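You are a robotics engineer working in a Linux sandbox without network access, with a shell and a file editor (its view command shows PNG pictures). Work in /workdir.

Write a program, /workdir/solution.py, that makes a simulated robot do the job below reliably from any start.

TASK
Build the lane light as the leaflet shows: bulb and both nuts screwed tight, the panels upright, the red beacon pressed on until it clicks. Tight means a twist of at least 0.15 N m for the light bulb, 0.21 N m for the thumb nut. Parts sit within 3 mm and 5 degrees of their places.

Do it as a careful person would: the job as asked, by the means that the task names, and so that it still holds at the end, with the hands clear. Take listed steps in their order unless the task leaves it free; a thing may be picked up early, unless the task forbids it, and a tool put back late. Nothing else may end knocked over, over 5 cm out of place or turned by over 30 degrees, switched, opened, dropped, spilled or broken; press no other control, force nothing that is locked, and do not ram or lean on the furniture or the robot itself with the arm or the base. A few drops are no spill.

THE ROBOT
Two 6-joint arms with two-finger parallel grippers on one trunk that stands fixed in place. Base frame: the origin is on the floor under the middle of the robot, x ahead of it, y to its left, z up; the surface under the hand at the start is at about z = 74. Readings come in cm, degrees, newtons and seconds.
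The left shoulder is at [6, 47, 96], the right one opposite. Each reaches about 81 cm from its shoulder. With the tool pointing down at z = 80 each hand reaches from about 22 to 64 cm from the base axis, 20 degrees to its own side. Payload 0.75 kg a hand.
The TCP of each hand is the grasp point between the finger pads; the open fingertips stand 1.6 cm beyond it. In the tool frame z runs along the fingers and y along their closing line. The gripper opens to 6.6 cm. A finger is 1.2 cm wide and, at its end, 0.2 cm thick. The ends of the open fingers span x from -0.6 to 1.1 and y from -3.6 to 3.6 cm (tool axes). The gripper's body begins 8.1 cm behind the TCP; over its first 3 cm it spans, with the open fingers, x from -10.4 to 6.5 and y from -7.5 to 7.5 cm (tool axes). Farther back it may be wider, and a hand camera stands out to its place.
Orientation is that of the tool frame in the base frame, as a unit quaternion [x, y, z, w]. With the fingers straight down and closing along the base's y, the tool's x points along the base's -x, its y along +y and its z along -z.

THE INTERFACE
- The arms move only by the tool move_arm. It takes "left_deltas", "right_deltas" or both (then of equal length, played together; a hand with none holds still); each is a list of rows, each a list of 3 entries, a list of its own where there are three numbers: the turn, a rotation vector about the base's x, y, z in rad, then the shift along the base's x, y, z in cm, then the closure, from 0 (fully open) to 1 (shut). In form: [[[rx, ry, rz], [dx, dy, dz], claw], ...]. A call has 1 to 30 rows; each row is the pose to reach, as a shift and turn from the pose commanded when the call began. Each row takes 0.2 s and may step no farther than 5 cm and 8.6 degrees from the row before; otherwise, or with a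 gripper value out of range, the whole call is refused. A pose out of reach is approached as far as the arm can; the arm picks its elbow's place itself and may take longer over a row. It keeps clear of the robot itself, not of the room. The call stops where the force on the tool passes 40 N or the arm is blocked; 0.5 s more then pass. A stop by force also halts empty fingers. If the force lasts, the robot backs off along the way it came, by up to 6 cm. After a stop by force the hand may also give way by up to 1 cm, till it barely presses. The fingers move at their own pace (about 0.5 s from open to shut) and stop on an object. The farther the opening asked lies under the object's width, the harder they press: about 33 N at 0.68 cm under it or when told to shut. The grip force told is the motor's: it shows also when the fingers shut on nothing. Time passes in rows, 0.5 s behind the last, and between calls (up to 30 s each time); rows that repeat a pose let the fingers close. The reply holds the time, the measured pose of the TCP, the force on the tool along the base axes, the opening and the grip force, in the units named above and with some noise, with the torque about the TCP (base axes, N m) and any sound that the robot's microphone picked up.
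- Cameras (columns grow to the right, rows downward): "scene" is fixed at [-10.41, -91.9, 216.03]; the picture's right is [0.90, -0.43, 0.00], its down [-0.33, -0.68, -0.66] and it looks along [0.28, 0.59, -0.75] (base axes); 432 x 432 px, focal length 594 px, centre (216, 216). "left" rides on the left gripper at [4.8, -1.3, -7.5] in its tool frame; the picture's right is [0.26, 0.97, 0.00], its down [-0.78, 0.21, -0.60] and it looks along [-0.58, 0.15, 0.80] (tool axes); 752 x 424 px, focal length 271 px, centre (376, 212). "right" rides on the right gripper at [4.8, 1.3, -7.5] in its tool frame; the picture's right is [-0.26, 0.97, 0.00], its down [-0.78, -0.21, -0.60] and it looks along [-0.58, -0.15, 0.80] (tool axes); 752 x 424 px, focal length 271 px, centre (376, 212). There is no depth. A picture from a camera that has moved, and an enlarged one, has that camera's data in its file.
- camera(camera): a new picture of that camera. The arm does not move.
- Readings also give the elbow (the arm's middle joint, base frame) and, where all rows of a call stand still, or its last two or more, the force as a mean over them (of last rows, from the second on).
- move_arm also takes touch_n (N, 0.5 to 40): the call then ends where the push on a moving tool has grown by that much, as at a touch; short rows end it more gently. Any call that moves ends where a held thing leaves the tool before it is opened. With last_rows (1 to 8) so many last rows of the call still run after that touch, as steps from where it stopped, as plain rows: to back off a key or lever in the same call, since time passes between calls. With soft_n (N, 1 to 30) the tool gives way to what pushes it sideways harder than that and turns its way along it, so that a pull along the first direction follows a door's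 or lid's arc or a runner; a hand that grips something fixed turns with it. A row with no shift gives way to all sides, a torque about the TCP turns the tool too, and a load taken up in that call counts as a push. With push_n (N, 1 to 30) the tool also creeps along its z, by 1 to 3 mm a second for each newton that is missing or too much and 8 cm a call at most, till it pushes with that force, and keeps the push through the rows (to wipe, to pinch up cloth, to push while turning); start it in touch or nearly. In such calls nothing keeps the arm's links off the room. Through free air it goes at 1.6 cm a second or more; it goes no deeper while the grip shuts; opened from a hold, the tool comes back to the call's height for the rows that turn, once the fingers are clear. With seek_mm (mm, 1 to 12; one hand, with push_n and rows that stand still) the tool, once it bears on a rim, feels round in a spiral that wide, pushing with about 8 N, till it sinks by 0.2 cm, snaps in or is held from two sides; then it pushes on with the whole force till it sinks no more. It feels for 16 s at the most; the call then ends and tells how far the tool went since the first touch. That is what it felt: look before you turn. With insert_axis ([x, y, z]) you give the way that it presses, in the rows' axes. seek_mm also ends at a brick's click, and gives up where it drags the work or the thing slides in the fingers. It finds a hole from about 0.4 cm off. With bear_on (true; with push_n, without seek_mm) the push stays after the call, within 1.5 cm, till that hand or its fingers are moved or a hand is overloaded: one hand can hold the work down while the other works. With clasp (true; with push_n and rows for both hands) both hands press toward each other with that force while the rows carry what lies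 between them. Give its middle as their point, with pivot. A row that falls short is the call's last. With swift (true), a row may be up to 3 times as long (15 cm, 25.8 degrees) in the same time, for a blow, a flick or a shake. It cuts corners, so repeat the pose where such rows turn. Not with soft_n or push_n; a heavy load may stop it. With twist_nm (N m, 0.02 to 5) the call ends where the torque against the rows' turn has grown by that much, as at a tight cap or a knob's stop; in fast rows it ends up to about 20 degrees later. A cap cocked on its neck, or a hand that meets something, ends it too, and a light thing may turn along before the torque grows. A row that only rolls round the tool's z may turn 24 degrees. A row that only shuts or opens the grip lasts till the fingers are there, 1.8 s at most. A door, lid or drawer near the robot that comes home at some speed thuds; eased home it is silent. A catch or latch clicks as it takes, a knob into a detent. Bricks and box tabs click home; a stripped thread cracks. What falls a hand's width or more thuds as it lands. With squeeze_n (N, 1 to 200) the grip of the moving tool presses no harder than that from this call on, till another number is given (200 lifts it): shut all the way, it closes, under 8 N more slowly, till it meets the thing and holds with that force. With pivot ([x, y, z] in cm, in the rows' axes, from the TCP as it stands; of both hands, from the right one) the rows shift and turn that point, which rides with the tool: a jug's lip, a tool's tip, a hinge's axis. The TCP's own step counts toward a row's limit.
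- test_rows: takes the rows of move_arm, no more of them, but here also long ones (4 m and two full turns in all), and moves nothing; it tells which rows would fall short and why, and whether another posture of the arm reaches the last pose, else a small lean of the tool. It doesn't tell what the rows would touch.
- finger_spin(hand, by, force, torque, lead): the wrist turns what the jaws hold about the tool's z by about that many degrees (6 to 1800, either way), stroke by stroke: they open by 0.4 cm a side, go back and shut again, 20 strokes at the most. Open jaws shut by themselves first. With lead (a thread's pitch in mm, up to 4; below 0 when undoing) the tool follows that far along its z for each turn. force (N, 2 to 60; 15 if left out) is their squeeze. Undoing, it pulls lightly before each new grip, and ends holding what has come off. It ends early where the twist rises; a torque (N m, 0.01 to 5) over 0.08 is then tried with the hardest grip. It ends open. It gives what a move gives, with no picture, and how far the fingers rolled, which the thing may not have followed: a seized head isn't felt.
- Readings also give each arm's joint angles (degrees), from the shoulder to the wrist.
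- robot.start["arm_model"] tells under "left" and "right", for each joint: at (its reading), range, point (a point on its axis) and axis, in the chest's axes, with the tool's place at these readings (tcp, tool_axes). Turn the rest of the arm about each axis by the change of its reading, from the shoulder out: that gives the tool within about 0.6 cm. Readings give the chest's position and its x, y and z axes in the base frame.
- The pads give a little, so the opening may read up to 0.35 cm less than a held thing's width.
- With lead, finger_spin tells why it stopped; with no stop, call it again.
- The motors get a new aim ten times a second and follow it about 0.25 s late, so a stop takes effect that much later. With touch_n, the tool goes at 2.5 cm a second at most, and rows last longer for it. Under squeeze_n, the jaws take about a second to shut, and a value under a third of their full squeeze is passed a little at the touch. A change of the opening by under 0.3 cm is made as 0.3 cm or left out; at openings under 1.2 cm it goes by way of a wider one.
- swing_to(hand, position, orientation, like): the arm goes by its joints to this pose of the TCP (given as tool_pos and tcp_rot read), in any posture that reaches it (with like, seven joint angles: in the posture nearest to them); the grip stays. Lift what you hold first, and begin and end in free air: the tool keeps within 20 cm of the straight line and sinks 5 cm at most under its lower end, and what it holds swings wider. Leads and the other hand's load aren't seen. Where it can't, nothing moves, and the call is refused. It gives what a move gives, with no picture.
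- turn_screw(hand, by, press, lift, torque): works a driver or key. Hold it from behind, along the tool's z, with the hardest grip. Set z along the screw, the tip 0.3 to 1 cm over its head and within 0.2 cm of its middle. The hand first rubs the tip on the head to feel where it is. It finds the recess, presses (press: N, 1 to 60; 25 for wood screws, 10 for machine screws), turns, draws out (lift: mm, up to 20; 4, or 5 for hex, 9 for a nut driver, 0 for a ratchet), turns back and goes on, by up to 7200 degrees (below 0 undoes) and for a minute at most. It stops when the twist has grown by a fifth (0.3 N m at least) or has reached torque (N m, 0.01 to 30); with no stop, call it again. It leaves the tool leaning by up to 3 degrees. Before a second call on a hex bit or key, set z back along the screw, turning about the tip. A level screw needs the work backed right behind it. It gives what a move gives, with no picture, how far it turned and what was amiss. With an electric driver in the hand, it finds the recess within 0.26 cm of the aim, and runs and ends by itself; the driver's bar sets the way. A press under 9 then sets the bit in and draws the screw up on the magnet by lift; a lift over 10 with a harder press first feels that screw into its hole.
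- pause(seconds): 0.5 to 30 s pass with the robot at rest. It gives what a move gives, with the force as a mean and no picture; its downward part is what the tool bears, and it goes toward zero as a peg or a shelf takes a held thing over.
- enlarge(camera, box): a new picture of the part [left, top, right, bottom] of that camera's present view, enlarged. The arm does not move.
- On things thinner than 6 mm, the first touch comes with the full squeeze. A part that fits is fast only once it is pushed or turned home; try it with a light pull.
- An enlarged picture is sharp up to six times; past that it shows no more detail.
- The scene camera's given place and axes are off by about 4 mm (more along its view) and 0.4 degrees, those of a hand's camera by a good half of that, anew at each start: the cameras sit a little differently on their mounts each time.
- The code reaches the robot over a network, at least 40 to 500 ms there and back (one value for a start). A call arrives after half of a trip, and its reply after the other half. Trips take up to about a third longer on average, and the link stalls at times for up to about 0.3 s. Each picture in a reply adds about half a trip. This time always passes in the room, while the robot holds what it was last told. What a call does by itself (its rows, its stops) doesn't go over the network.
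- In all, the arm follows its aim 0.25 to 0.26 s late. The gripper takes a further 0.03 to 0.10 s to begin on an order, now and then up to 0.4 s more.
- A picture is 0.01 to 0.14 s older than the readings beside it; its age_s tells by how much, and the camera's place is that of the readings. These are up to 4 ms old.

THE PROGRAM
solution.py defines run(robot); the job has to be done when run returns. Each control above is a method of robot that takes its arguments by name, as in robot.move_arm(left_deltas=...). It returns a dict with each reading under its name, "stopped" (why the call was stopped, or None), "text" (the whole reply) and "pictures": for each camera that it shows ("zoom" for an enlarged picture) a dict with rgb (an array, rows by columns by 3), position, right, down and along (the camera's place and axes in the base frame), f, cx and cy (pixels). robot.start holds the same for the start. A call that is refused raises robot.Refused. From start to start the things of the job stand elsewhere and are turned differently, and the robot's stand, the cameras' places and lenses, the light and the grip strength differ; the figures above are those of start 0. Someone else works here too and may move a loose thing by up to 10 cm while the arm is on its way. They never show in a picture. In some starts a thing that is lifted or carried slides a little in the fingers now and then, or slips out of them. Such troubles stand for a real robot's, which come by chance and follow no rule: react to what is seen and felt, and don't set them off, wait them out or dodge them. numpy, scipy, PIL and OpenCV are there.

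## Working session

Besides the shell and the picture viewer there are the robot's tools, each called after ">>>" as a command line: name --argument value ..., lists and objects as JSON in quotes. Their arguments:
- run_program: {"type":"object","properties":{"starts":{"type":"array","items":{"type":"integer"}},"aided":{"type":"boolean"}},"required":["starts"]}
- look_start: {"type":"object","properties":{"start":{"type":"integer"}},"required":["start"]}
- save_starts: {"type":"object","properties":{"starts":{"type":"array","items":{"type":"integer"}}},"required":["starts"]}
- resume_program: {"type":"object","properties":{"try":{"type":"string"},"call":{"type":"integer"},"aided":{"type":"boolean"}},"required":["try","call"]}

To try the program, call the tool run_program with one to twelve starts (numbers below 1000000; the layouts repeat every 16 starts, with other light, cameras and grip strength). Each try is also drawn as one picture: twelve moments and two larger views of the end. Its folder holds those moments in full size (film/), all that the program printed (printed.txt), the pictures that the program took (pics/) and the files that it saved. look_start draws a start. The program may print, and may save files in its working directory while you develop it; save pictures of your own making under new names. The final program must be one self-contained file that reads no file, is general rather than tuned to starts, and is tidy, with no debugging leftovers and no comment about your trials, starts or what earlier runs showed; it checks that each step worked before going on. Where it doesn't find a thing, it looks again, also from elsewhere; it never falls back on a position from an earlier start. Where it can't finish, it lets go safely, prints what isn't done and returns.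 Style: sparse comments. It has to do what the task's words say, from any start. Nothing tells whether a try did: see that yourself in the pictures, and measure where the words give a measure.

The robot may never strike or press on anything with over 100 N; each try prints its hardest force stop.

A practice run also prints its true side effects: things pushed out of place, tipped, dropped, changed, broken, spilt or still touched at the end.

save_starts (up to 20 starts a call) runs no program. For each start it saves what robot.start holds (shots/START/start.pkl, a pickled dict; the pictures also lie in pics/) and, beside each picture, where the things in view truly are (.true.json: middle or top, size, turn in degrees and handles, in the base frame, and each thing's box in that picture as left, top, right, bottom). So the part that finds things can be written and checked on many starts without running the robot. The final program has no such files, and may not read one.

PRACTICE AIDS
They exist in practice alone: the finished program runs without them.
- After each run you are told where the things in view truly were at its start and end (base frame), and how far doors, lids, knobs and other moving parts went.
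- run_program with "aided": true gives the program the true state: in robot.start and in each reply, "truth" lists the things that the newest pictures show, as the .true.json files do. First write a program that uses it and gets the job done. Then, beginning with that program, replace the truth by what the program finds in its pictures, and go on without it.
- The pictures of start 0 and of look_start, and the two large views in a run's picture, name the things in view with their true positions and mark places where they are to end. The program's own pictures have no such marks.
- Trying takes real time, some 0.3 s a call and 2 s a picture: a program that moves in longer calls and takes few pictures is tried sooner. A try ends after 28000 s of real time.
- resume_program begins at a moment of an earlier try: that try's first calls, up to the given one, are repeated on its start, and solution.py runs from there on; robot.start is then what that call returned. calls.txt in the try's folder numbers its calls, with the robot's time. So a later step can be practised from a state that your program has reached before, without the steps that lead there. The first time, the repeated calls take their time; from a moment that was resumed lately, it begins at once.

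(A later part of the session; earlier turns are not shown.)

```bash
cd /workdir && cat src/g_arm.py src/h_sight.py
```

```text
from f_belief import *


# ---------------------------------------------------------------- arms

FRICTION = np.array([0.10, 0.10, 0.10, 0.11, 0.18, 0.10])
SAG = np.array([0.0, 0.146, 0.17, 0.6, 0.0, 0.0])
OFFSETS = np.array([0.6, 0.6, 1.1, 1.7, 1.1, 1.8])
FLEX = np.array([0.0, 0.1, 0.3, 0.3, 0.3, 0.0])
PLAY = np.array([0.12, 0.08, 0.10, 0.20, 0.15, 0.20])
SUBSETS = np.array(list(itertools.product((0.0, 1.0), repeat=6)))


class Trouble(Exception):
    """A step that did not work and may be tried again."""


class Arm:
    """One arm. Its true pose is its reading plus joint offsets, flex and play, which the filter learns."""

    def __init__(self, robot, belief, name):
        start = robot.start
        self.robot, self.belief, self.name = robot, belief, name
        self.side = 1 if name == "left" else -1
        self.chain = Chain(start["arm_model"][name], np.array(start["chest position"]))
        self.errors, self.claw, self.held, self.heard = np.zeros(18), 0.0, None, ""
        self.slot = belief.enrol(self, np.diag(np.r_[OFFSETS, FLEX, PLAY] ** 2))
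        self.q, self.failures = None, []
        self.note(start)
        self.command = self.holding(self.q)
        self.eye = Eye(belief, name, start["pictures"][name], self)

    def absorb(self, step):
        self.errors = self.errors + step
        self.pose = self.chain.forward(self.q + self.bend(self.q))

    def bend(self, q):
        return self.errors[:6] + self.errors[6:12] * self.chain.weight(q) + self.errors[12:]

    def jacobian(self):
        J, joints = np.zeros((6, len(self.belief.P))), self.chain.jacobian(self.q, self.pose[:3, 3])
        J[:, self.slot] = np.hstack([joints, joints * self.chain.weight(self.q), joints])
        return J

    def note(self, reply):
        self.gap, self.force = reply[self.name + "_finger_gap"], np.array(reply[self.name + "_ft_force"])
        self.torque = np.array(reply[self.name + "_wrist_torque"])
        q = np.array(reply[self.name + "_joint angles"])[JOINTS]
        place = self.chain.forward(q)[:3, 3]
        J = self.chain.jacobian(q, place)[:3]
        self.sense(q + J.T @ np.linalg.solve(J @ J.T + 0.7 * np.eye(3), reply[self.name + "_tool_pos"] - place))

    def sense(self, q):
        if self.q is not None:
            moved = np.abs(q - self.q)
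            self.forget(np.exp(-moved / 25 - moved.max() / 60))
        self.q = q
        self.absorb(0)

    def forget(self, kept):
        """Lets the play of the joints take new values."""
        play, P = np.arange(self.slot.stop - 6, self.slot.stop), self.belief.P
        P[play] *= kept[:, None]
        P[:, play] *= kept
        P[play, play] += (1 - kept ** 2) * PLAY ** 2
        self.errors[12:] *= kept

    def aim(self, T):
        """Joint readings that bring the true tool to T."""
        q = self.chain.solve(T)[0]
        return q - self.bend(q - self.errors[:6])

    def bodies(self, q=None, gap=None):
        links = self.chain.links(self.q + self.bend(self.q) if q is None else q)
        return links + [(finger_boxes(self.gap if gap is None else gap), links[0][1])]

    def holding(self, q):
        """The joint command that just bears the arm's weight at q."""
        return q - SAG * self.chain.weight(q)

    def friction(self, q):
        return FRICTION + 0.1 * np.abs(self.chain.weight(q))

    @property
    def slack(self):
        return self.command - self.holding(self.q)

    def paced(self, commands):
        """The joint commands, with more of them put in where a row would step too far."""
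        rows = [self.command]
        for command in commands:
            move = between(self.chain.forward(rows[-1]), self.chain.forward(command))
            n = int(max(norm(move[:3]) / 4.6, deg(norm(move[3:])) / 8))
            rows += list(np.linspace(rows[-1], command, 2 + n + (n > 0))[1:])
        return rows[1:]

    def send(self, commands, **options):
        """Goes through these joint commands. Returns why it was stopped, if it was."""
        commands = self.paced(commands)
        for i in range(0, len(commands), 30):
            rows = [between(self.chain.forward(self.command), self.chain.forward(c)) for c in commands[i:i + 30]]
            rows = [[d[3:].tolist(), d[:3].tolist(), float(self.claw)] for d in rows]
            reply = self.robot.move_arm(**{self.name + "_deltas": rows}, **options)
            self.note(reply)
            self.heard += "".join(line for line in reply["text"].splitlines() if line.startswith("heard"))
            self.command = self.q if reply["stopped"] else commands[i:i + 30][-1]
            if self.held and self.gap < 0.4 * self.held.kind.width:
                thing, self.held = self.held, None
                thing.put(None, thing.pose, on_table(3, 30))
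                thing.known = False
                raise Trouble(f"the {thing.kind.name} slipped out of the fingers")
            if reply["stopped"]:
                return reply["stopped"]
        return ""

    def follow(self, path, step=3.0, touching=False, ease=1.0, **options):
        """Goes through joint readings, leading each joint by its friction."""
        rows, q, slack = [], self.q, self.slack
        for goal in path:
            band = self.friction(goal)
            lead = np.where(np.abs(goal - q) > 0.02, np.sign(goal - q) * band, np.clip(slack, -band, band))
            lead = np.where(lead * slack < 0, slack + ease * (lead - slack), lead)
            move = between(self.chain.forward(q), self.chain.forward(goal))
            n = int(max(norm(move[:3]) / step, deg(norm(move[3:])) / 5.5, np.abs(goal - q).max() / 5)) + 1
            rows += [(q + (goal - q) * k / n, slack + (lead - slack) * min(1, k / 2 + (n < 2))) for k in range(1, n + 1)]
            q, slack = goal, lead
        before = self.q if len(rows) <= 30 else rows[-30][0]
        stopped = self.send([self.holding(q) + lead for q, lead in rows], **options)
        if not touching:
            if stopped:
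                raise Trouble(f"the {self.name} hand met something")
            sliding = (np.sign(lead) * (self.q - before) > 0.15) & (np.abs(lead) >= band)
            self.command = self.command + np.where(sliding, 0.4 * (lead - self.slack), 0)
            self.command = self.holding(self.q) + np.clip(self.slack, -1.1 * band, 1.1 * band)
        return stopped

    def straight(self, goal, step=1.5, **options):
        start, shift = self.pose, between(self.pose, goal)
        n = int(max(norm(shift[:3]) / step, deg(norm(shift[3:])) / 5)) + 1
        return self.follow([self.aim(nudged(start, shift * k / n)) for k in range(1, n + 1)], **options)

    def edge(self, goal, point, tolerance, **options):
        """One small move of a point of the tool toward its goal, which reverses as few joints as it can."""
        now = self.pose @ pose(point)
        error = between(now, goal @ pose(point)) / tolerance
        J = self.chain.jacobian(self.q, now[:3, 3]) / tolerance[:, None]
        Js = J * SUBSETS[:, None]
        moves = np.linalg.solve(Js.transpose(0, 2, 1) @ Js + 0.02 * np.eye(6), (error @ Js)[..., None])[..., 0]
        scatter = SUBSETS * (0.02 + 0.2 * np.abs(np.sign(moves) * self.friction(self.q) - self.slack))
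        cost = ((moves @ J.T - error) ** 2).sum(1) + ((scatter * norm(J, axis=0)) ** 2).sum(1)
        cost[0] = np.inf
        self.follow([self.q + moves[cost.argmin()]], **options)

    def settle(self, goal, point, tolerance, tries=10):
        """Brings a point of the tool, and the tool's turn, within tolerance."""
        for _ in range(tries):
            if np.abs(between(self.pose @ pose(point), goal @ pose(point)) / tolerance).max() < 1:
                return
            self.edge(goal, point, tolerance, ease=0.85)

    def shake(self, strength):
        """Jiggles the joints about their command, less and less, so that friction lets go."""
        amplitude = strength * (self.friction(self.q) + [0.3, 0.0, 0.15, 0.5, 0.5, 0.5])
        phases = np.arange(10)[:, None] * np.pi * np.array([0.5, 1, 1, 1, 0.5, 1]) + [0, 0, np.pi, 0, np.pi / 2, 0]
        self.send([*(self.command + amplitude * np.cos(phases) * np.linspace(1.2, 0.5, 10)[:, None]), self.command])

    def relax(self):
        self.send([self.holding(self.q)] * 2)

    def grip(self, gap, squeeze=200):
        """Opens the fingers to this gap, or with 0 shuts them with at most this force."""
        self.claw = float(np.clip(1 - gap / JAWS, 0, 1))
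        self.send([self.command] * 3, squeeze_n=squeeze)
from g_arm import *


# ---------------------------------------------------------------- sight

BENCH = np.array([[15.0, -58.0], [82.0, 62.0]])
FINEST = 27  # pixels per cm


class Sight:
    """The cameras, and what is known of the arms and the things."""

    def __init__(self, robot):
        self.robot, self.belief = robot, Belief()
        self.arms = [Arm(robot, self.belief, name) for name in ("left", "right")]
        self.scene = Eye(self.belief, "scene", robot.start["pictures"]["scene"])
        kinds = [LAMP, RACK, HOLDER, ROOF, BEACON, BULB, NUT, NUT, *PANELS, LEAFLET]
        self.things = [Thing(self.belief, kind) for kind in kinds]
        self.lamp, self.rack, self.holder, self.roof, self.beacon, self.bulb = self.things[:6]
        self.nuts, self.panels, self.leaflet = self.things[6:8], self.things[8:12], self.things[12]
        self.cup = Seat(self.holder, pose(UP * (0.3 + GLOBE)), 1.7, 0, [-UP * GLOBE], within(0.1, 0.3, 1.5, 9))
        self.parked, self.bench = set(), BENCH

    def shoot(self, eye, points=None, pad=1.5):
        """A picture, enlarged round the given points; None if they are out of view."""
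        box, size = None, eye.plain.size
        if points is not None:
            P = apply(inv(eye.pose), points)
            uv, pad = eye.plain.pixel(P), pad * eye.plain.f / max(P[:, 2].min(), 3)
            lo, hi = np.maximum(uv.min(0) - pad, 0), np.minimum(uv.max(0) + pad, size)
            if (hi - lo < 2.2 * pad).any() and not eye.plain.within(uv).any():
                return None
            part = max(((hi - lo) / size).max(), 1 / 6, eye.plain.f / (FINEST * max(P[:, 2].mean(), 3)))
            corner = np.clip((lo + hi - part * size) / 2, 0, size * (1 - part))
            box = np.r_[corner, corner + part * size].tolist() if part < 0.8 else None
        if box:
            return Picture(self.robot.enlarge(camera=eye.name, box=box)["pictures"]["zoom"], eye.gains)
        return Picture(self.robot.camera(camera=eye.name)["pictures"][eye.name], eye.gains)

    def blockers(self, eye, thing):
        bodies = [(t.kind.shape, t.pose) for t in self.things if t.known and t is not thing]
        for arm in self.arms:
            bodies += [(finger_hulls(arm.gap, grow=0.1), arm.pose)] if arm is eye.arm else arm.bodies()
        return [(shape, inv(eye.pose) @ T) for shape, T in bodies]

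    def expected(self, eye, picture, body, shape):
        T, J = relative(eye, body)
        middle = apply(T, shape.middle)
        far = norm(middle)
        S = J @ self.belief.P @ J.T + spread(0.012 + 0.0002 * far, 0.08)
        S[:3, :3] += np.outer(middle, middle) * (0.002 + 0.3 * far / (picture.f * shape.radius)) ** 2
        return T, J, S

    def match(self, eye, picture, body, shape, others):
        """Fits a body's edges within what the filter allows, without changing the filter."""
        T, _, S = self.expected(eye, picture, body, shape)
        return locate(picture, shape, T, S, others)

    def learn(self, eye, picture, body, shape, found):
        T, J, S = self.expected(eye, picture, body, shape)
        self.belief.update(J, S, between(T, found.T), found.info)

    def measure(self, eye, picture, thing):
        if picture is None:
            return Fit(None)
        shape, others = thing.kind.shape, self.blockers(eye, thing)
        found = self.match(eye, picture, thing, shape, others)
        if found.share < 0.8 and found.shown > (25 if thing.carried else 40):
            trusted = self.belief.P.copy()
            if thing is self.lamp or thing.fitted:
                self.belief.P *= 9
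            else:
                thing.loosen(thing.give(4))
            wider = self.match(eye, picture, thing, shape, others)
            if wider.good and wider.count > 1.15 * found.count and wider.share > 0.7:
                found = wider
            else:
                self.belief.P = trusted
        if found.good:
            self.learn(eye, picture, thing, shape, found)
        return found

    def look(self, eye, things, points=None, pad=1.5):
        """Measures these things, in this order, in a new picture."""
        picture = self.shoot(eye, points, pad)
        return [self.measure(eye, picture, thing) for thing in things]

    def outline(self, thing):
        return apply(thing.pose, thing.kind.shape.corners)

    def calibrate(self, arm):
        """Finds how the hand's camera sits, from the fingertips."""
        for gap in (0.6, 3.0):
            arm.grip(gap)
            picture = self.shoot(arm.eye, apply(arm.pose, [(0, -2, 1.6), (0, 2, 1.6), (0, 0, -1)]), 1.0)
            fingers = finger_hulls(arm.gap, DARK)
            found = self.match(arm.eye, picture, arm, fingers, ())
            if found.good:
                self.learn(arm.eye, picture, arm, fingers, found)

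    def spots(self, eye, picture, thing, kind, near):
        """Places on the table, the likeliest first, where a patch of the kind's paint and size stands out."""
        hidden = np.zeros(picture.size[::-1], np.uint8)
        for shape, T in self.blockers(eye, thing):
            for middle, half in zip(shape.middles, shape.halves) if not shape.hulls else ():
                P = apply(T, middle + half * np.array(list(itertools.product((-1, 1), repeat=3))))
                if P[:, 2].min() > 3:
                    cv2.fillConvexPoly(hidden, cv2.convexHull(picture.pixel(P).astype(np.int32)), 1)
        axes = [np.arange(lo, hi, np.clip(kind.size / 3, 0.6, 1.5)) for lo, hi in BENCH.T]
        places = np.stack(np.meshgrid(*axes, apply(kind.resting(0, 0, 0), kind.anchor)[2]), -1).reshape(-1, 3)
        P = apply(inv(eye.pose), places)
        keep = picture.within(picture.pixel(P)) & (P[:, 2] > 5)
        places, P, angle = places[keep], P[keep], np.arange(12)[:, None] * np.pi / 6
        if not len(P):
            return []
        e1 = unit(np.cross(P, [0, 1, 0]))
        ring = kind.size * (np.cos(angle) * e1[:, None] + np.sin(angle) * np.cross(unit(P), e1)[:, None])
        uvs = [picture.pixel(P[:, None] + k * ring) for k in (np.resize([0.7, 0.45], 12)[:, None], 1.4)]
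        inner, outer = (picture.colour(uv) for uv in uvs)
        cells = [np.clip(uv.astype(int), 0, picture.size - 1) for uv in uvs]
        seen = picture.within(uvs[0]) & (hidden[cells[0][..., 1], cells[0][..., 0]] == 0)
        inside = painted(inner, kind.paint)
        if kind.paint == WHITE:
            seen &= painted(outer, WHITE) | ~inside
            votes = np.where(inside, np.clip(np.log((inner.sum(-1) + 9) / (outer.sum(-1) + 9)) / 0.2, -1, 1), -1)
        else:
            votes = 1.0 * inside - 0.6 * painted(outer, kind.paint) * (hidden[cells[1][..., 1], cells[1][..., 0]] == 0)
        score, found = (votes * seen).sum(1) / np.maximum(seen.sum(1), 8), []
        if near is not None:
            score *= np.where(norm(places - near, axis=1) < 15, 1, 0.6)
        while score.max() > (0.1 if kind is FULL_RACK else 0.22) and len(found) < 4:
            found.append(places[score.argmax()])
            score[norm(places - found[-1], axis=1) < 1.5 + 1.2 * kind.size] = 0
        return found

    def find(self, eye, picture, thing, near=None):
        """Searches a picture for a thing that rests on the table."""
        kind, thing.known = FULL_RACK if thing is self.rack else thing.kind, False
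        shape, best = kind.shape, None
        yaws = np.arange(0, 360 if kind is BULB else kind.period or 1, 10 if shape.radius > 8 else 15)
        for place in self.spots(eye, picture, thing, kind, near):
            doubt = 1.0 + 0.6 * kind.size
            close = self.shoot(eye, place[None], norm(shape.corners - kind.anchor, axis=1).max() + doubt / 2)
            camera, others, tries = eye.pose, self.blockers(eye, thing), []
            far = norm(place - camera[:3, 3])
            small = close.shrunk(close.f / far * shape.radius / 36)
            for yaw in yaws:
                T = kind.resting(0, 0, yaw)
                T = shifted(T, place - apply(T, kind.anchor))
                for score, offset in slide(small, shape, inv(camera) @ T, others, doubt * small.f / far, 1):
                    ray = camera[:3, :3] @ small.ray(small.pixel(apply(inv(camera), place)) + offset)
                    tries.append((score, shifted(T, camera[:3, 3] + ray * (place[2] - camera[2, 3]) / ray[2] - place)))
            for _, T in sorted(tries, key=lambda t: -t[0])[:4]:
                thing.put(None, T, on_table(0.8, 7))
                found = self.match(eye, close, thing, shape, others)
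                whole = len(Edges(close, shape, found.T).points)
                merit = found.share * min(1, found.shown / (0.6 * whole + 1)) ** 0.5
                if found.good and merit > (best[0] if best else 0.62) and coated(close, kind, found.T, others) > 1.35 - merit:
                    best = merit, camera @ found.T, close
                if best and best[0] > 0.88:
                    break
            if best and best[0] > 0.72:
                break
        if best:
            thing.lay(kind.settled(best[1]), 0.8, 7)
            found = self.match(eye, best[2], thing, shape, self.blockers(eye, thing))
            thing.loosen(spread([20, 20, 0.15 * (thing is self.lamp)], [0, 0, 20]))
            self.learn(eye, best[2], thing, shape, found)
        return bool(best)
```

```bash
cd /workdir && cat src/i_plan.py
```

```text
from h_sight import *


# ---------------------------------------------------------------- planning

ROOM = Shape([slab(70, 150, 0, TABLE, NOTHING, x=84), slab(18, 70, 0, 83, NOTHING)] +
             [slab(90, 20, 0, 200, NOTHING, x=50, y=y) for y in (-86, 86)])


@functools.lru_cache(None)
def grasps(kind):
    """Tool poses in the part's frame, and what each costs."""
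    offsets = np.array([0, -0.3, 0.3, -0.65, 0.65]) * kind.shape.halves[0, 0] if kind in PANELS else [0.0]
    turns = range(0, 180, 15) if kind is ROOF else [0]
    tilts, skews = (range(-126, 127, 9), (0, -20, 20, -40, 40)) if kind is BULB else (range(-kind.steepest, kind.steepest + 1, 6), [0])
    options = list(itertools.product(tilts, turns, offsets, skews))
    return (np.array([grasp(kind, *option) for option in options]),
            np.array([0.15 * abs(offset) + 0.05 * abs(skew) for _, _, offset, skew in options]))


def grasp(kind, tilt, turn=0, offset=0, skew=0):
    pad = [TIP[0] * min(1, 0.3 + abs(tilt) / 15), 0, TIP[2] - kind.depth]
    return pose((offset, 0, kind.grip), rot_z(turn) @ rot_y(-tilt) @ DOWN @ rot_z(skew)) @ inv(pose(pad))


def opening(kind):
    return min(JAWS, kind.width + 2.2)


def eased(arm, tool):
    """The tool pose, leant just so far that the arm reaches it."""
    axis = unit(np.cross(arm.chain.shoulder - tool[:3, 3], tool[:3, 2]))
    leant = (turned(tool, rad(angle) * axis, tool[:3, 3]) for angle in range(0, 30, 2))
    return next((T for T in leant if arm.chain.solve(T)[1] > 0), tool)


def backed(arm, tool, height, drawn=1.0):
    """The tool pose raised, and drawn back along the fingers."""
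    return eased(arm, shifted(tool, height * (UP - drawn * (tool[:3, 2] - tool[2, 2] * UP))))


def facing(arm, place, point, pitch):
    """The tool pose that puts the hand's camera at a place, seeing a point `pitch` degrees off the fingers' line."""
    d = np.array(point) - place
    R = rot_z(deg(np.arctan2(d[1], d[0]))) @ rot_y(pitch - deg(np.arctan2(norm(d[:2]), -d[2]))) @ DOWN
    return pose(place - R @ arm.eye.mount[:3, 3], R)


def crowding(arm, tool, gap, obstacles, margin=0.6):
    """A cost that grows as the arm comes near things."""
    *links, fingers = arm.bodies(arm.chain.solve(tool)[0], gap)
    body = clearance(solids(links), obstacles)
    if body < margin:
        return np.inf
    tips = clearance(solids([fingers]), obstacles, 1.0)
    return np.inf if tips < margin - 0.58 else 1.5 / (body + 0.1) + 0.3 / (max(tips, 0) + 0.2)


def headroom(arm, tool, obstacles, drawn):
    """The arm's least gap to things on its way up from a tool pose."""
    return min(clearance(solids(arm.chain.links(arm.chain.solve(backed(arm, tool, h, drawn))[0])[:2]), obstacles, 1.5) for h in (2.5, 5.5))


class Site:
    """A seat at which one arm is to take or leave a part, with the grasps that it can use there."""

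    def __init__(self, planner, arm, thing, seat, ignore=(), holds=None, rolls=(0,)):
        kind = thing.kind
        self.arm, self.kind, self.seat, self.T = arm, kind, seat, seat.at(seat.rest)
        self.grasps, self.prices = grasps(kind) if holds is None else (np.array(holds), np.zeros(len(holds)))
        self.margin = 0.6 if holds is None else 0.1
        turns = list(itertools.product(range(0, 360, kind.period or 15), rolls))
        self.turns = np.array([turned(pose(R=rot_z(a)), [rad(roll), 0, 0], UP * kind.grip) for a, roll in turns])
        self.obstacles = planner.obstacles(arm, (thing, *ignore), False)
        tools, self.checked = self.T @ self.turns @ self.grasps[:, None], {}
        self.costs = 0.5 * (deg(np.arccos(np.clip(-tools[..., 2, 2], -1, 1))) / 30) ** 2 + 0.8 * np.abs(turns)[:, 1]
        for height in (0, max(seat.mouth - seat.rest + 1.5, 3.5)):
            q, room = arm.chain.solve(tools + pose(UP * height) - pose())
            strain = 4 / np.maximum(room, 1) + 0.2 * (q[..., [3, 5]] ** 2).sum(-1) / 1e4
            self.costs += np.where(room > 10 * self.margin - 2, strain, np.inf)
        for tool in arm.failures if holds is None else ():
            self.costs += 3 * (norm((tools - tool)[..., :3, :] * [1, 1, 1, 0.15], axis=(2, 3)) < 0.45)
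        self.bounds = self.costs.min(1)

    def best(self, g):
        """Cost and symmetric turn of the best way to use grasp g."""
        if g not in self.checked:
            best = np.inf, None
            for s in np.argsort(self.costs[g]):
                if self.costs[g, s] < best[0]:
                    tool = self.T @ self.turns[s] @ self.grasps[g]
                    cost = self.costs[g, s] + crowding(self.arm, tool, opening(self.kind), self.obstacles, self.margin)
                    if cost < best[0] and headroom(self.arm, tool, self.obstacles, 0) > self.margin:
                        best = cost, self.turns[s]
            self.checked[g] = best
        return self.checked[g]

    def usable(self):
        options = [(self.best(g)[0] + self.prices[g], g) for g in np.nonzero(np.isfinite(self.bounds))[0]]
        return [(cost, self.best(g)[1] @ self.grasps[g]) for cost, g in sorted(options) if np.isfinite(cost)]


class Carry:
    """One arm taking a part with a grasp to a seat, or, without one, to where the other hand takes it over."""

    def __init__(self, arm, cost=np.inf, grasp=None, seat=None, meeting=None):
        self.arm, self.cost, self.grasp, self.seat, self.meeting = arm, cost, grasp, seat, meeting


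def cheapest(starts, ends):
    best = Carry(None)
    for a, b in zip(starts, ends):
        bounds = a.prices + a.bounds + b.bounds
        for g in np.argsort(bounds):
            if bounds[g] + 1.2 >= best.cost:
                break
            if np.isfinite(b.best(g)[0]) and a.prices[g] + a.best(g)[0] + b.best(g)[0] < best.cost:
                best = Carry(a.arm, a.prices[g] + a.best(g)[0] + b.best(g)[0], a.best(g)[1] @ a.grasps[g], b.seat)
    return best


def price(chain):
    return sum(carry.cost + 1.5 for carry in chain)


class Planner(Sight):
    def other(self, arm):
        return self.arms[arm is self.arms[0]]

    def obstacles(self, arm, ignore=(), with_arm=True):
        bodies = [(ROOM, pose())] + [(t.kind.shape, t.pose) for t in self.things if t.known and t not in ignore]
        return solids(bodies + (self.other(arm).bodies() if with_arm else []))

    def lane(self, arm, tool, thing):
        """How far the hand draws back along its fingers, on the freest way to and from a thing."""
        obstacles = self.obstacles(arm, [thing], False)
        return max((1.0, 0.5, 0.0), key=lambda drawn: headroom(arm, tool, obstacles, drawn))

    def route(self, arm, goal):
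        """Joint readings on a free way to the goal."""
        obstacles, start = self.obstacles(arm, [arm.held]), arm.q
        bend = arm.bend((start + goal) / 2)

        def room(q):
            bodies = arm.bodies(q + bend)
            if arm.held:
                bodies.append((arm.held.kind.shape, bodies[0][1] @ arm.held.T))
            return clearance(solids(bodies), obstacles), bodies[0][1][:3, 3]

        def free(path, wanted, slope):
            for a, b in zip(path, path[1:]):
                n = int((np.abs(b - a) * [1, 1, 1, 0.4, 0.4, 0.3]).max() / 2) + 2
                for share in np.random.default_rng(0).permutation(np.linspace(0, 1, n)):
                    gap, place = room(a + (b - a) * share)
                    if gap < min(wanted, *(g - 0.3 + slope * norm(place - p) for g, p in ends)) or place[0] < 14:
                        return False
            return True

        def away(q, height, drawn=0):
            T = arm.chain.forward(q)
            lifted, spare = arm.chain.solve(shifted(T, height * (UP - drawn * (UP + T[:3, 2]))))
            return lifted if spare > 0 else q + height * np.array([0, -1, 0, 0, 0.5, 0])

        ends, rng = [room(start), room(goal)], np.random.default_rng(1)
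        exits = [(0, 0), *itertools.product((5, 10, 16, 24), (0, 1))]
        for margins in (3.0, 0.15), (1.8, 0.06), (1.0, 0.0):
            for a, b in sorted(itertools.product(exits, repeat=2), key=np.sum):
                path = [start, away(start, *a), away(goal, *b), goal]
                if free(path, *margins):
                    return path[1:]
            for _ in range(150):
                a, b = (away(q, rng.uniform(0, 20), rng.uniform(0, 1.5)) for q in (start, goal))
                via = away((start + goal) / 2, 15) + rng.normal(0, [15, 12, 15, 15, 15, 15])
                if arm.chain.solve(arm.chain.forward(via))[1] > 0 and free([start, a, via, b, goal], *margins):
                    return [a, via, b, goal]
        raise Trouble("no free way for the arm")

    def lookout(self, arm, point, places, pitch):
        """Of these camera places, the reachable one at which the arm hides least from the scene camera."""
        camera, obstacles, options = self.scene.pose, self.obstacles(arm, [arm.held], False), []
        table = np.array([(x, y, TABLE + 3) for x in range(25, 70, 4) for y in range(-42, 50, 4)], float)
        weights = 1 + 8 * (norm(table - point, axis=1) < 16)
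        for place in places:
            tool = facing(arm, np.array(place, float), point, pitch)
            q, room = arm.chain.solve(tool)
            if room > 8 and clearance(solids(arm.bodies(q, JAWS)), obstacles) > 3.5:
                hidden = cast([(s, inv(camera) @ T) for s, T in arm.bodies(q)], unit(apply(inv(camera), table)))[2] >= 0
                options.append((weights @ hidden + 0.5 * abs(norm(place - np.array(point)) - 45), tool))
        return min(options, key=lambda option: option[0])[1] if options else None

    def post(self, arm, points, busy, liked):
        """A tool pose from which this hand's camera sees the points diagonally, clear of the busy bodies."""
        middle, options = points.mean(0), []
        obstacles = [np.vstack(pair) for pair in zip(self.obstacles(arm, (), False), solids(busy))]
        for bearing, far, rise in itertools.product(range(75, 170, 10), (26, 32, 40, 50), (22, 32, 45)):
            place = middle + rot_z(arm.side * bearing) @ rot_y(-rise) @ [far, 0, 0]
            tool = facing(arm, place, middle, 26)
            q, room = arm.chain.solve(tool)
            if room > 8 and tool[0, 3] > 16 and clearance(solids(arm.bodies(q, JAWS)), obstacles, 5) > 4.5:
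                depth = cast([(shape, shifted(T, -place)) for shape, T in busy], unit(points - place))[0]
                hidden = (depth < norm(points - place, axis=1) - 1).mean()
                options.append((6 * hidden + (bearing - liked) ** 2 / 600 + far / 12 + rise / 30, tool))
        return min(options, key=lambda option: option[0])[1] if options else None

    def free_spots(self, thing, towards, reserved=(), movable=()):
        """Empty seats on the known part of the table, nearest first to some points, each with the movable things in its way."""
        kind, (lo, hi), spots = thing.kind, self.bench, []
        fixed = [(t.kind.shape, t.pose) for t in self.things if t.known and t is not thing and t not in movable]
        fixed, step = solids([*fixed, *reserved]), 3.0 if kind is BULB else 2.0
        for x, y in itertools.product(np.arange(lo[0], hi[0], step), np.arange(lo[1], hi[1], step)):
            far = sum(max(norm([x, y] - p[:2]), 45) ** 4 for p in towards) ** 0.25
            spots += [(far, x, y, yaw) for yaw in range(0, 360 if kind is BULB else kind.period or 1, 30)]
        for _, x, y, yaw in sorted(spots):
            T = kind.resting(x, y, yaw)
            body, edge = solids([(kind.shape, T)]), apply(T, kind.shape.corners)[:, 0].min()
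            if edge > lo[0] - (3 if kind is ROOF else 1) and clearance(body, fixed) > (1.2 if kind is ROOF else 2.5):
                yield Seat(None, T), [t for t in movable if clearance(body, solids([(t.kind.shape, t.pose)])) < 1.2]

    def sites(self, thing, seat, ignore=(), rolls=(0,)):
        return [Site(self, arm, thing, seat, ignore, None, rolls) for arm in self.arms]

    def handover(self, thing, starts, ends):
        """Two carries that pass a panel from hand to hand."""
        gap, half_turn = opening(thing.kind), pose(R=rot_z(180))
        hand = lambda g: solids([(HAND, g), (finger_boxes(gap), g)])
        pairs = [(c1 + c2, a.arm, g1, turn @ g2) for a, b in zip(starts, ends[::-1])
                 for (c1, g1), (c2, g2) in itertools.product(a.usable(), b.usable()) for turn in (pose(), half_turn)]
        for cost, giver, g1, g2 in sorted(pairs, key=lambda pair: pair[0]):
            if g1[:3, 2] @ g2[:3, 2] < 0.6 and clearance(hand(g1), hand(g2), 1.5) > 1.2:
                taker, options = self.other(giver), []
                roll = deg(np.arctan2(-g1[0, 2] - g2[0, 2], -g1[2, 2] - g2[2, 2]))
                for x, y, yaw in itertools.product((30, 36), (-6, 0, 6), (70, 90, 110, 250, 270, 290)):
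                    T = pose((x, y, 104), rot_z(yaw) @ rot_y(-roll)) @ pose(-UP * thing.kind.grip)
                    (q1, room1), (q2, room2) = giver.chain.solve(T @ g1), taker.chain.solve(T @ g2)
                    if min(room1, room2) > 10 and clearance(solids(giver.bodies(q1, gap)[1:4]), solids(taker.bodies(q2, gap))) > 3:
                        options.append((np.abs(np.r_[q1[[3, 5]], q2[[3, 5]]]).sum() - min(room1, room2, 40), T))
                if options:
                    meeting = min(options, key=lambda option: option[0])[1]
                    return [Carry(giver, cost + 6, g1, meeting=meeting), Carry(taker, 0, g2, ends[0].seat)]
        return [Carry(None)]

    def plan(self, thing, seat, reserved=None):
        """The cheapest chain of carries to a seat, and the small parts in its way. With reserved space, a relay is forced."""
        first = self.sites(thing, Seat(None, thing.pose), (), range(-9, 10, 3) if thing.kind in PANELS else (0,))
        last = self.sites(thing, seat)
        targets = [(last, [])]
        if thing is self.bulb and self.holder.known and thing.parent is not self.holder:
            stage = self.sites(thing, self.cup)
            targets.append((stage, [cheapest(stage, last)]))
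        best = [Carry(None)] if reserved else min(([cheapest(first, target)] + rest for target, rest in targets), key=price)
        if thing.kind in PANELS:
            return (best if price(best) < 22 else min(best, self.handover(thing, first, last), key=price)), []
        fine, blockers = 9 if len(targets) == 1 else 13, []
        if price(best) > fine:
            shoulders = [min((arm.chain.shoulder for arm in self.arms), key=lambda s: norm(s - T[:3, 3])) for T in (thing.pose, seat.at())]
            movable = [t for t in (*self.nuts, self.beacon) if t.known and not t.parent] if thing is self.roof else []
            score = price(best)
            for tried, (spot, in_way) in enumerate(self.free_spots(thing, shoulders, reserved or (), movable)):
                if tried > (400 if np.isinf(score) else 60):
                    break
                middle = self.sites(thing, spot, in_way)
                onward = min(([cheapest(middle, target)] + rest for target, rest in targets), key=price)
                if price(onward) + 4 + 5 * len(in_way) < score:
                    chain = [cheapest(first, middle)] + onward
                    if price(chain) + 1 + 5 * len(in_way) < score:
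                        score, best, blockers = price(chain) + 1 + 5 * len(in_way), chain, in_way
        return best, blockers
```

```bash
cd /workdir && cat src/k_hand.py
```

```text
from j_scout import *


# ---------------------------------------------------------------- taking and leaving parts

TWIST_DOUBT = 0.12  # N m, the joints' friction in a reading


class Handler(Scout):
    def confirm(self, arm, thing):
        """Checks with the hand's camera that a thing still is where it was."""
        thing.loosen(thing.give(0.5))
        if not self.look(arm.eye, [thing], self.outline(thing))[0].good:
            thing.known = thing.carried
            raise Trouble(f"the {thing.kind.name} is not where it was")

    def pick(self, thing, carry):
        arm, kind, giver = carry.arm, thing.kind, thing.parent if thing.carried else None
        drawn = self.lane(arm, thing.pose @ carry.grasp, thing)
        goal = lambda height: backed(arm, thing.pose @ carry.grasp, height, drawn)
        if not giver:
            self.engage(arm)
        self.parked.discard(arm)
        arm.claw = 1 - opening(kind) / JAWS
        clear = kind.shape.corners[:, 2].max() - kind.grip + kind.depth
        arm.failures.append(goal(0))
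        self.travel(arm, goal(clear + 3))
        for height in (clear + 1.0, 0.7):
            self.confirm(arm, thing)
            if height < 1:
                arm.settle(goal(clear + 0.5), TIP, within(0.2, 0.5, 2, 2))
            arm.straight(goal(height))
        self.confirm(arm, thing)
        arm.straight(goal(0.25))
        arm.settle(goal(0), TIP, within(0.12, 0.17, 1.5, 1.5), 6)
        arm.grip(0)
        if not -min(0.45, 0.6 * kind.width) < arm.gap - kind.width < 0.3:
            arm.grip(opening(kind))
            raise Trouble(f"the {kind.name} was not gripped")
        arm.failures.pop()
        T, lift = inv(arm.pose) @ thing.pose, self.way_out(thing)
        if kind in PANELS:
            T = turned(T, np.cross(T[:3, 1], [0, np.sign(T[1, 1]), 0]), apply(T, UP * kind.grip))
        T[1, 3] = -(T[:3, :3] @ (UP * kind.grip))[1]
        if giver:
            self.let_go(giver)
            giver.straight(shifted(giver.pose, -7 * giver.pose[:3, 2]))
        thing.put(arm, T, spread(0.03, 0.8))
        arm.held = thing
        thing.loosen(thing.give(1.5))
        if giver:
            self.park(giver)
        else:
            arm.straight(eased(arm, raised(arm.pose, lift)))
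        thing.loosen(thing.give(0.5))
        self.look(arm.eye, [thing], self.outline(thing))

    def way_out(self, thing):
        """How far a part has to be lifted to come free."""
        if thing.kind in PANELS and norm((thing.pose - self.lamp.pose)[:2, 3]) < 10:
            return max(self.lamp.pose[2, 3] + STUD_TOP + 1 - thing.pose[2, 3], 1)
        return 3.5

    def let_go(self, arm):
        thing, arm.held = arm.held, None
        arm.relax()
        arm.grip(opening(thing.kind))

    def marks(self, seat):
        """The things that show where a seat is."""
        return [self.lamp, self.roof] if self.roof.fitted else [seat.target]

    def watch(self, arm, seat, slip):
        """Measures the held part and its target, from both hands and the scene camera. Returns the doubt at its tip, in cm."""
        thing, points = arm.held, apply(seat.at(seat.mouth), seat.tip)
        thing.loosen(thing.give(slip))
        self.look(arm.eye, [thing, *self.marks(seat)], np.vstack([self.outline(thing), points]))
        for eye in (self.other(arm).eye, self.scene):
            self.look(eye, [*self.marks(seat), thing], points, 3.0)
        T, J = relative(seat.target, thing)
        rows = [(lever(T[:3, :3] @ point) @ J)[:2] for point in seat.tip]
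        return max(np.trace(row @ self.belief.P @ row.T) for row in rows) ** 0.5

    def approach(self, arm, seat):
        """The tool's pose, as a function of the held part's height over its home; None if the arm can't get there."""
        thing = arm.held
        turn = Site(self, arm, thing, seat, holds=[inv(thing.T)]).best(0)[1]
        return None if turn is None else lambda height: seat.at(height) @ turn @ inv(thing.T)

    def align(self, arm, seat, goal):
        """Brings the held part's tip just over the mouth of its seat."""
        for step in range(6):
            doubt = self.watch(arm, seat, 0.25 if step else 1.0)
            if not self.approach(arm, seat):
                raise Trouble(f"the {arm.held.kind.name} has turned in the fingers")
            tip = apply(arm.held.T, seat.tip.mean(0) * UP)
            miss = between(arm.pose @ pose(tip), goal(seat.mouth + 0.4) @ pose(tip))
            if np.abs(miss / seat.tolerance).max() < 1 and doubt < 0.2:
                return
            if norm(miss[:3]) > 1.2:
                arm.straight(goal(seat.mouth + 1.0))
            else:
                arm.settle(goal(seat.mouth + 0.4), tip, 0.8 * seat.tolerance, 6)

    def sink(self, arm, goal, until, stride):
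        """Lowers the held part to a height, or till it bears on something. Returns the height that it reached."""
        height, extra = arm.pose[2, 3] - goal(0)[2, 3], 0.0
        while height > until + 0.03 and extra < 0.7:
            target = goal(max(height - stride, until - 0.2) - extra)
            if arm.held.kind is NUT:
                arm.edge(target, arm.held.T[:3, 3], within(0.06, 0.15, 1.5, 9), touching=True)
            else:
                arm.straight(target, step=0.6, touching=True)
            before, height = height, arm.pose[2, 3] - goal(0)[2, 3]
            if before - height < 0.12:
                extra += 0.25 + (arm.force[2] > 7)
        return height

    def insert(self, arm, seat):
        """Lowers the held part into its seat. Where it catches on the rim, jiggles it, then lifts it and tries anew."""
        thing, inside = arm.held, max(seat.mouth - 1.3, seat.rest)
        points, goal = apply(seat.at(seat.mouth), seat.tip), self.approach(arm, seat)
        self.travel(arm, goal(seat.mouth + 3))
        self.look(arm.eye, self.marks(seat))
        for bearing in (135, 135, 110, 160, 135):
            self.attend(arm, [goal(seat.rest)], points, bearing)
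            self.align(arm, seat, goal)
            slack = 0.4 * (seat.mouth - inside)
            height = self.sink(arm, goal, inside, 0.5)
            for strength in (1.0, 1.7):
                if height > inside + slack:
                    arm.shake(strength)
                    height = self.sink(arm, goal, inside, 0.4)
            self.watch(arm, seat, 1.0)
            tips = apply(inv(seat.at()) @ thing.pose, seat.tip)
            if lean_of(thing.pose) < 5 and (tips - seat.tip)[:, 2].max() < inside + slack + 0.1:
                self.sink(arm, goal, seat.rest, 2.0)
                return
            arm.straight(goal(seat.mouth + 1.5))
        raise Trouble(f"the {thing.kind.name} did not go in")

    def leave(self, arm, seat):
        """Opens the fingers and draws back."""
        thing = arm.held
        if seat.target:
            height = np.clip((thing.pose - seat.at())[2, 3], 0, 0 if thing.kind in (*PANELS, BEACON) else seat.rest + 0.1)
            thing.put(seat.target, raised(seat.home, height), spread([0.1, 0.1, 0.25], 1.5))
        else:
            thing.lay(thing.kind.settled(thing.pose), 0.4, 4)
        self.let_go(arm)
        self.withdraw(arm, thing)

    def withdraw(self, arm, thing=None):
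        arm.straight(backed(arm, arm.pose, 4.5, self.lane(arm, arm.pose, thing)))

    def lay_down(self, arm, seat):
        thing, goal = arm.held, self.approach(arm, seat)
        self.travel(arm, goal(3.5))
        thing.loosen(thing.give(1.0))
        self.look(arm.eye, [thing, self.lamp])
        arm.straight(goal(1.0))
        arm.settle(goal(0.7), TIP, within(0.25, 0.4, 2, 3), 4)
        self.sink(arm, goal, -0.1, 0.5)
        self.leave(arm, seat)
        self.confirm(arm, thing)

    def check(self, arm, thing, seat, rest):
        eyes = arm.eye, self.other(arm).eye, self.scene
        thing.known = any([self.look(eye, [*self.marks(seat), thing], self.outline(thing), 3)[-1].good for eye in eyes])
        if not thing.known or not seat.bears(thing, rest):
            raise Trouble(f"the {thing.kind.name} does not sit right")

    def press(self, arm):
        """Pushes the held part straight down, harder and harder, till it is heard to snap home."""
        start, push = arm.pose, np.zeros(6)
        while "snap" not in arm.heard and push[2] > -6 and arm.force[2] < 34:
            push += np.r_[0.03 * arm.force[:2], -0.3, -0.7 * between(start, arm.pose)[3:]]
            if arm.send([arm.holding(arm.aim(nudged(start, push)))] * 2):
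                break
        arm.follow([arm.q], touching=True)

    def arc(self, thing, seat):
        """The arm, grasp, first angle and span with which a part in its seat is best turned."""
        best, angles = (-np.inf, None), np.arange(0, -360, -5)
        for tilt, arm in itertools.product(sorted(range(-60, 61, 3), key=abs), self.arms):
            hold, obstacles = grasp(thing.kind, tilt), self.obstacles(arm, [thing], False)
            tools = np.array([seat.at() @ pose(R=rot_z(a)) @ hold for a in angles])
            free = np.minimum(*(arm.chain.solve(tools + pose(UP * h) - pose())[1] for h in (0, seat.rest))) > 3
            merit = lambda span: np.log(np.clip(span, 1, 200)) - abs(tilt) / 40
            if merit(5 * free.sum()) > best[0]:
                free = [ok and np.isfinite(crowding(arm, tool, opening(thing.kind), obstacles, 0.5)) for ok, tool in zip(free, tools)]
                runs = [5 * (free[i:] + free[:i] + [False]).index(False) - 5 for i in range(len(free))]
                span = min(max(runs), 270)
                if span >= 20 and merit(span) > best[0]:
                    best = merit(span), (arm, hold, angles[np.argmax(runs)] - (max(runs) - span) / 2, span)
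        if best[1] is None:
            raise Trouble(f"no hand can turn the {thing.kind.name}")
        return best[1]

    def height(self, arm, thing, seat):
        """Measures how high a part stands over its home."""
        thing.loosen(spread([0.01, 0.01, 0.1], 0.1))
        own = self.look(arm.eye, [*self.marks(seat), thing])[-1]
        other = self.look(self.other(arm).eye, [*self.marks(seat), thing], self.outline(thing), 4)[-1]
        if not own.good and not other.good:
            thing.known = False
            raise Trouble(f"the {thing.kind.name} is not where it was")
        return thing.T[2, 3] - seat.home[2, 3]

    def screw(self, thing, seat, thread):
        """Turns a part down, stroke by stroke, till it is home and stands the twist that is asked."""
        kind, z = thing.kind, thing.T[2, 3] - seat.home[2, 3]
        arm, hold, first, span = self.arc(thing, seat)
        tool = lambda angle, z: seat.at(z) @ pose(R=rot_z(first - angle)) @ hold
        angle = lambda: (first - yaw_of(inv(seat.at()) @ arm.pose @ inv(hold)) + 40) % 360 - 40
        twist = lambda: (arm.torque + np.cross((arm.pose - seat.at())[:3, 3], arm.force) / 100)[2]

        def stroke(a, b, z, pitch, pace, **options):
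            angles = np.linspace(a, b, int(abs(b - a) / pace) + 2)[1:]
            return arm.follow([arm.aim(tool(c, z - pitch * (c - a) / 360)) for c in angles], **options)

        def prove(z):
            """The greatest twist, read at rest between small steps."""
            most = 0.0
            for a in range(0, min(span, 24), 4):
                if stroke(a, a + 4, z, 0, 1.5, touching=True):
                    break
                most = max(most, twist())
                if most > thread.twist + TWIST_DOUBT:
                    break
            return most

        self.engage(arm)
        arm.claw = 1 - opening(kind) / JAWS
        self.travel(arm, backed(arm, tool(0, z), 3, 0))
        z = self.height(arm, thing, seat)
        arm.straight(tool(0, z))
        total, due, jams, proofs, firm = 0, 0, 0, 0, False
        while proofs < 3:
            if total >= due:
                z, due = self.height(arm, thing, seat), total + 200
            if jams > 2 or total * thread.pitch / 360 > 2 * seat.rest:
                raise Trouble(f"the {kind.name} does not go down its thread")
            arm.settle(tool(0, z), TIP, within(0.12, 0.15, 1.5, 4))
            arm.grip(0, thread.squeeze)
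            if firm and z < 0.6 * seat.rest:
                most = prove(z)
                firm = most > 0.7 * thread.twist
                proofs += 3 if most > thread.twist + TWIST_DOUBT else most > thread.twist + TWIST_DOUBT / 3
                jams += firm and not proofs
            else:
                free = 360 * (z - 0.12) / thread.pitch
                end, pace = (min(span, free), 4.8) if free > 110 else (min(span, 110), 3.8)
                stopped = stroke(0, end, z, thread.pitch, pace, touching=True, twist_nm=0.2 if z < 0.6 * seat.rest else 0.3)
                firm = bool(stopped) or twist() > 0.17
                z -= thread.pitch * angle() / 360
                if stopped and z > 0.6 * seat.rest:
                    jams += 1
                    stroke(angle(), -15, z, thread.pitch, 3.8, touching=True)
            total, due = total + max(angle(), 10), 0 if firm else due
            arm.grip(opening(kind))
            thing.T[2, 3] = seat.home[2, 3] + max(z, 0)
            if proofs < 3:
                stroke(angle(), 0, max(z, 0), 0, 4.8)
        arm.straight(backed(arm, arm.pose, 4, 0))
        self.check(arm, thing, seat, 0.3 * seat.rest)
```

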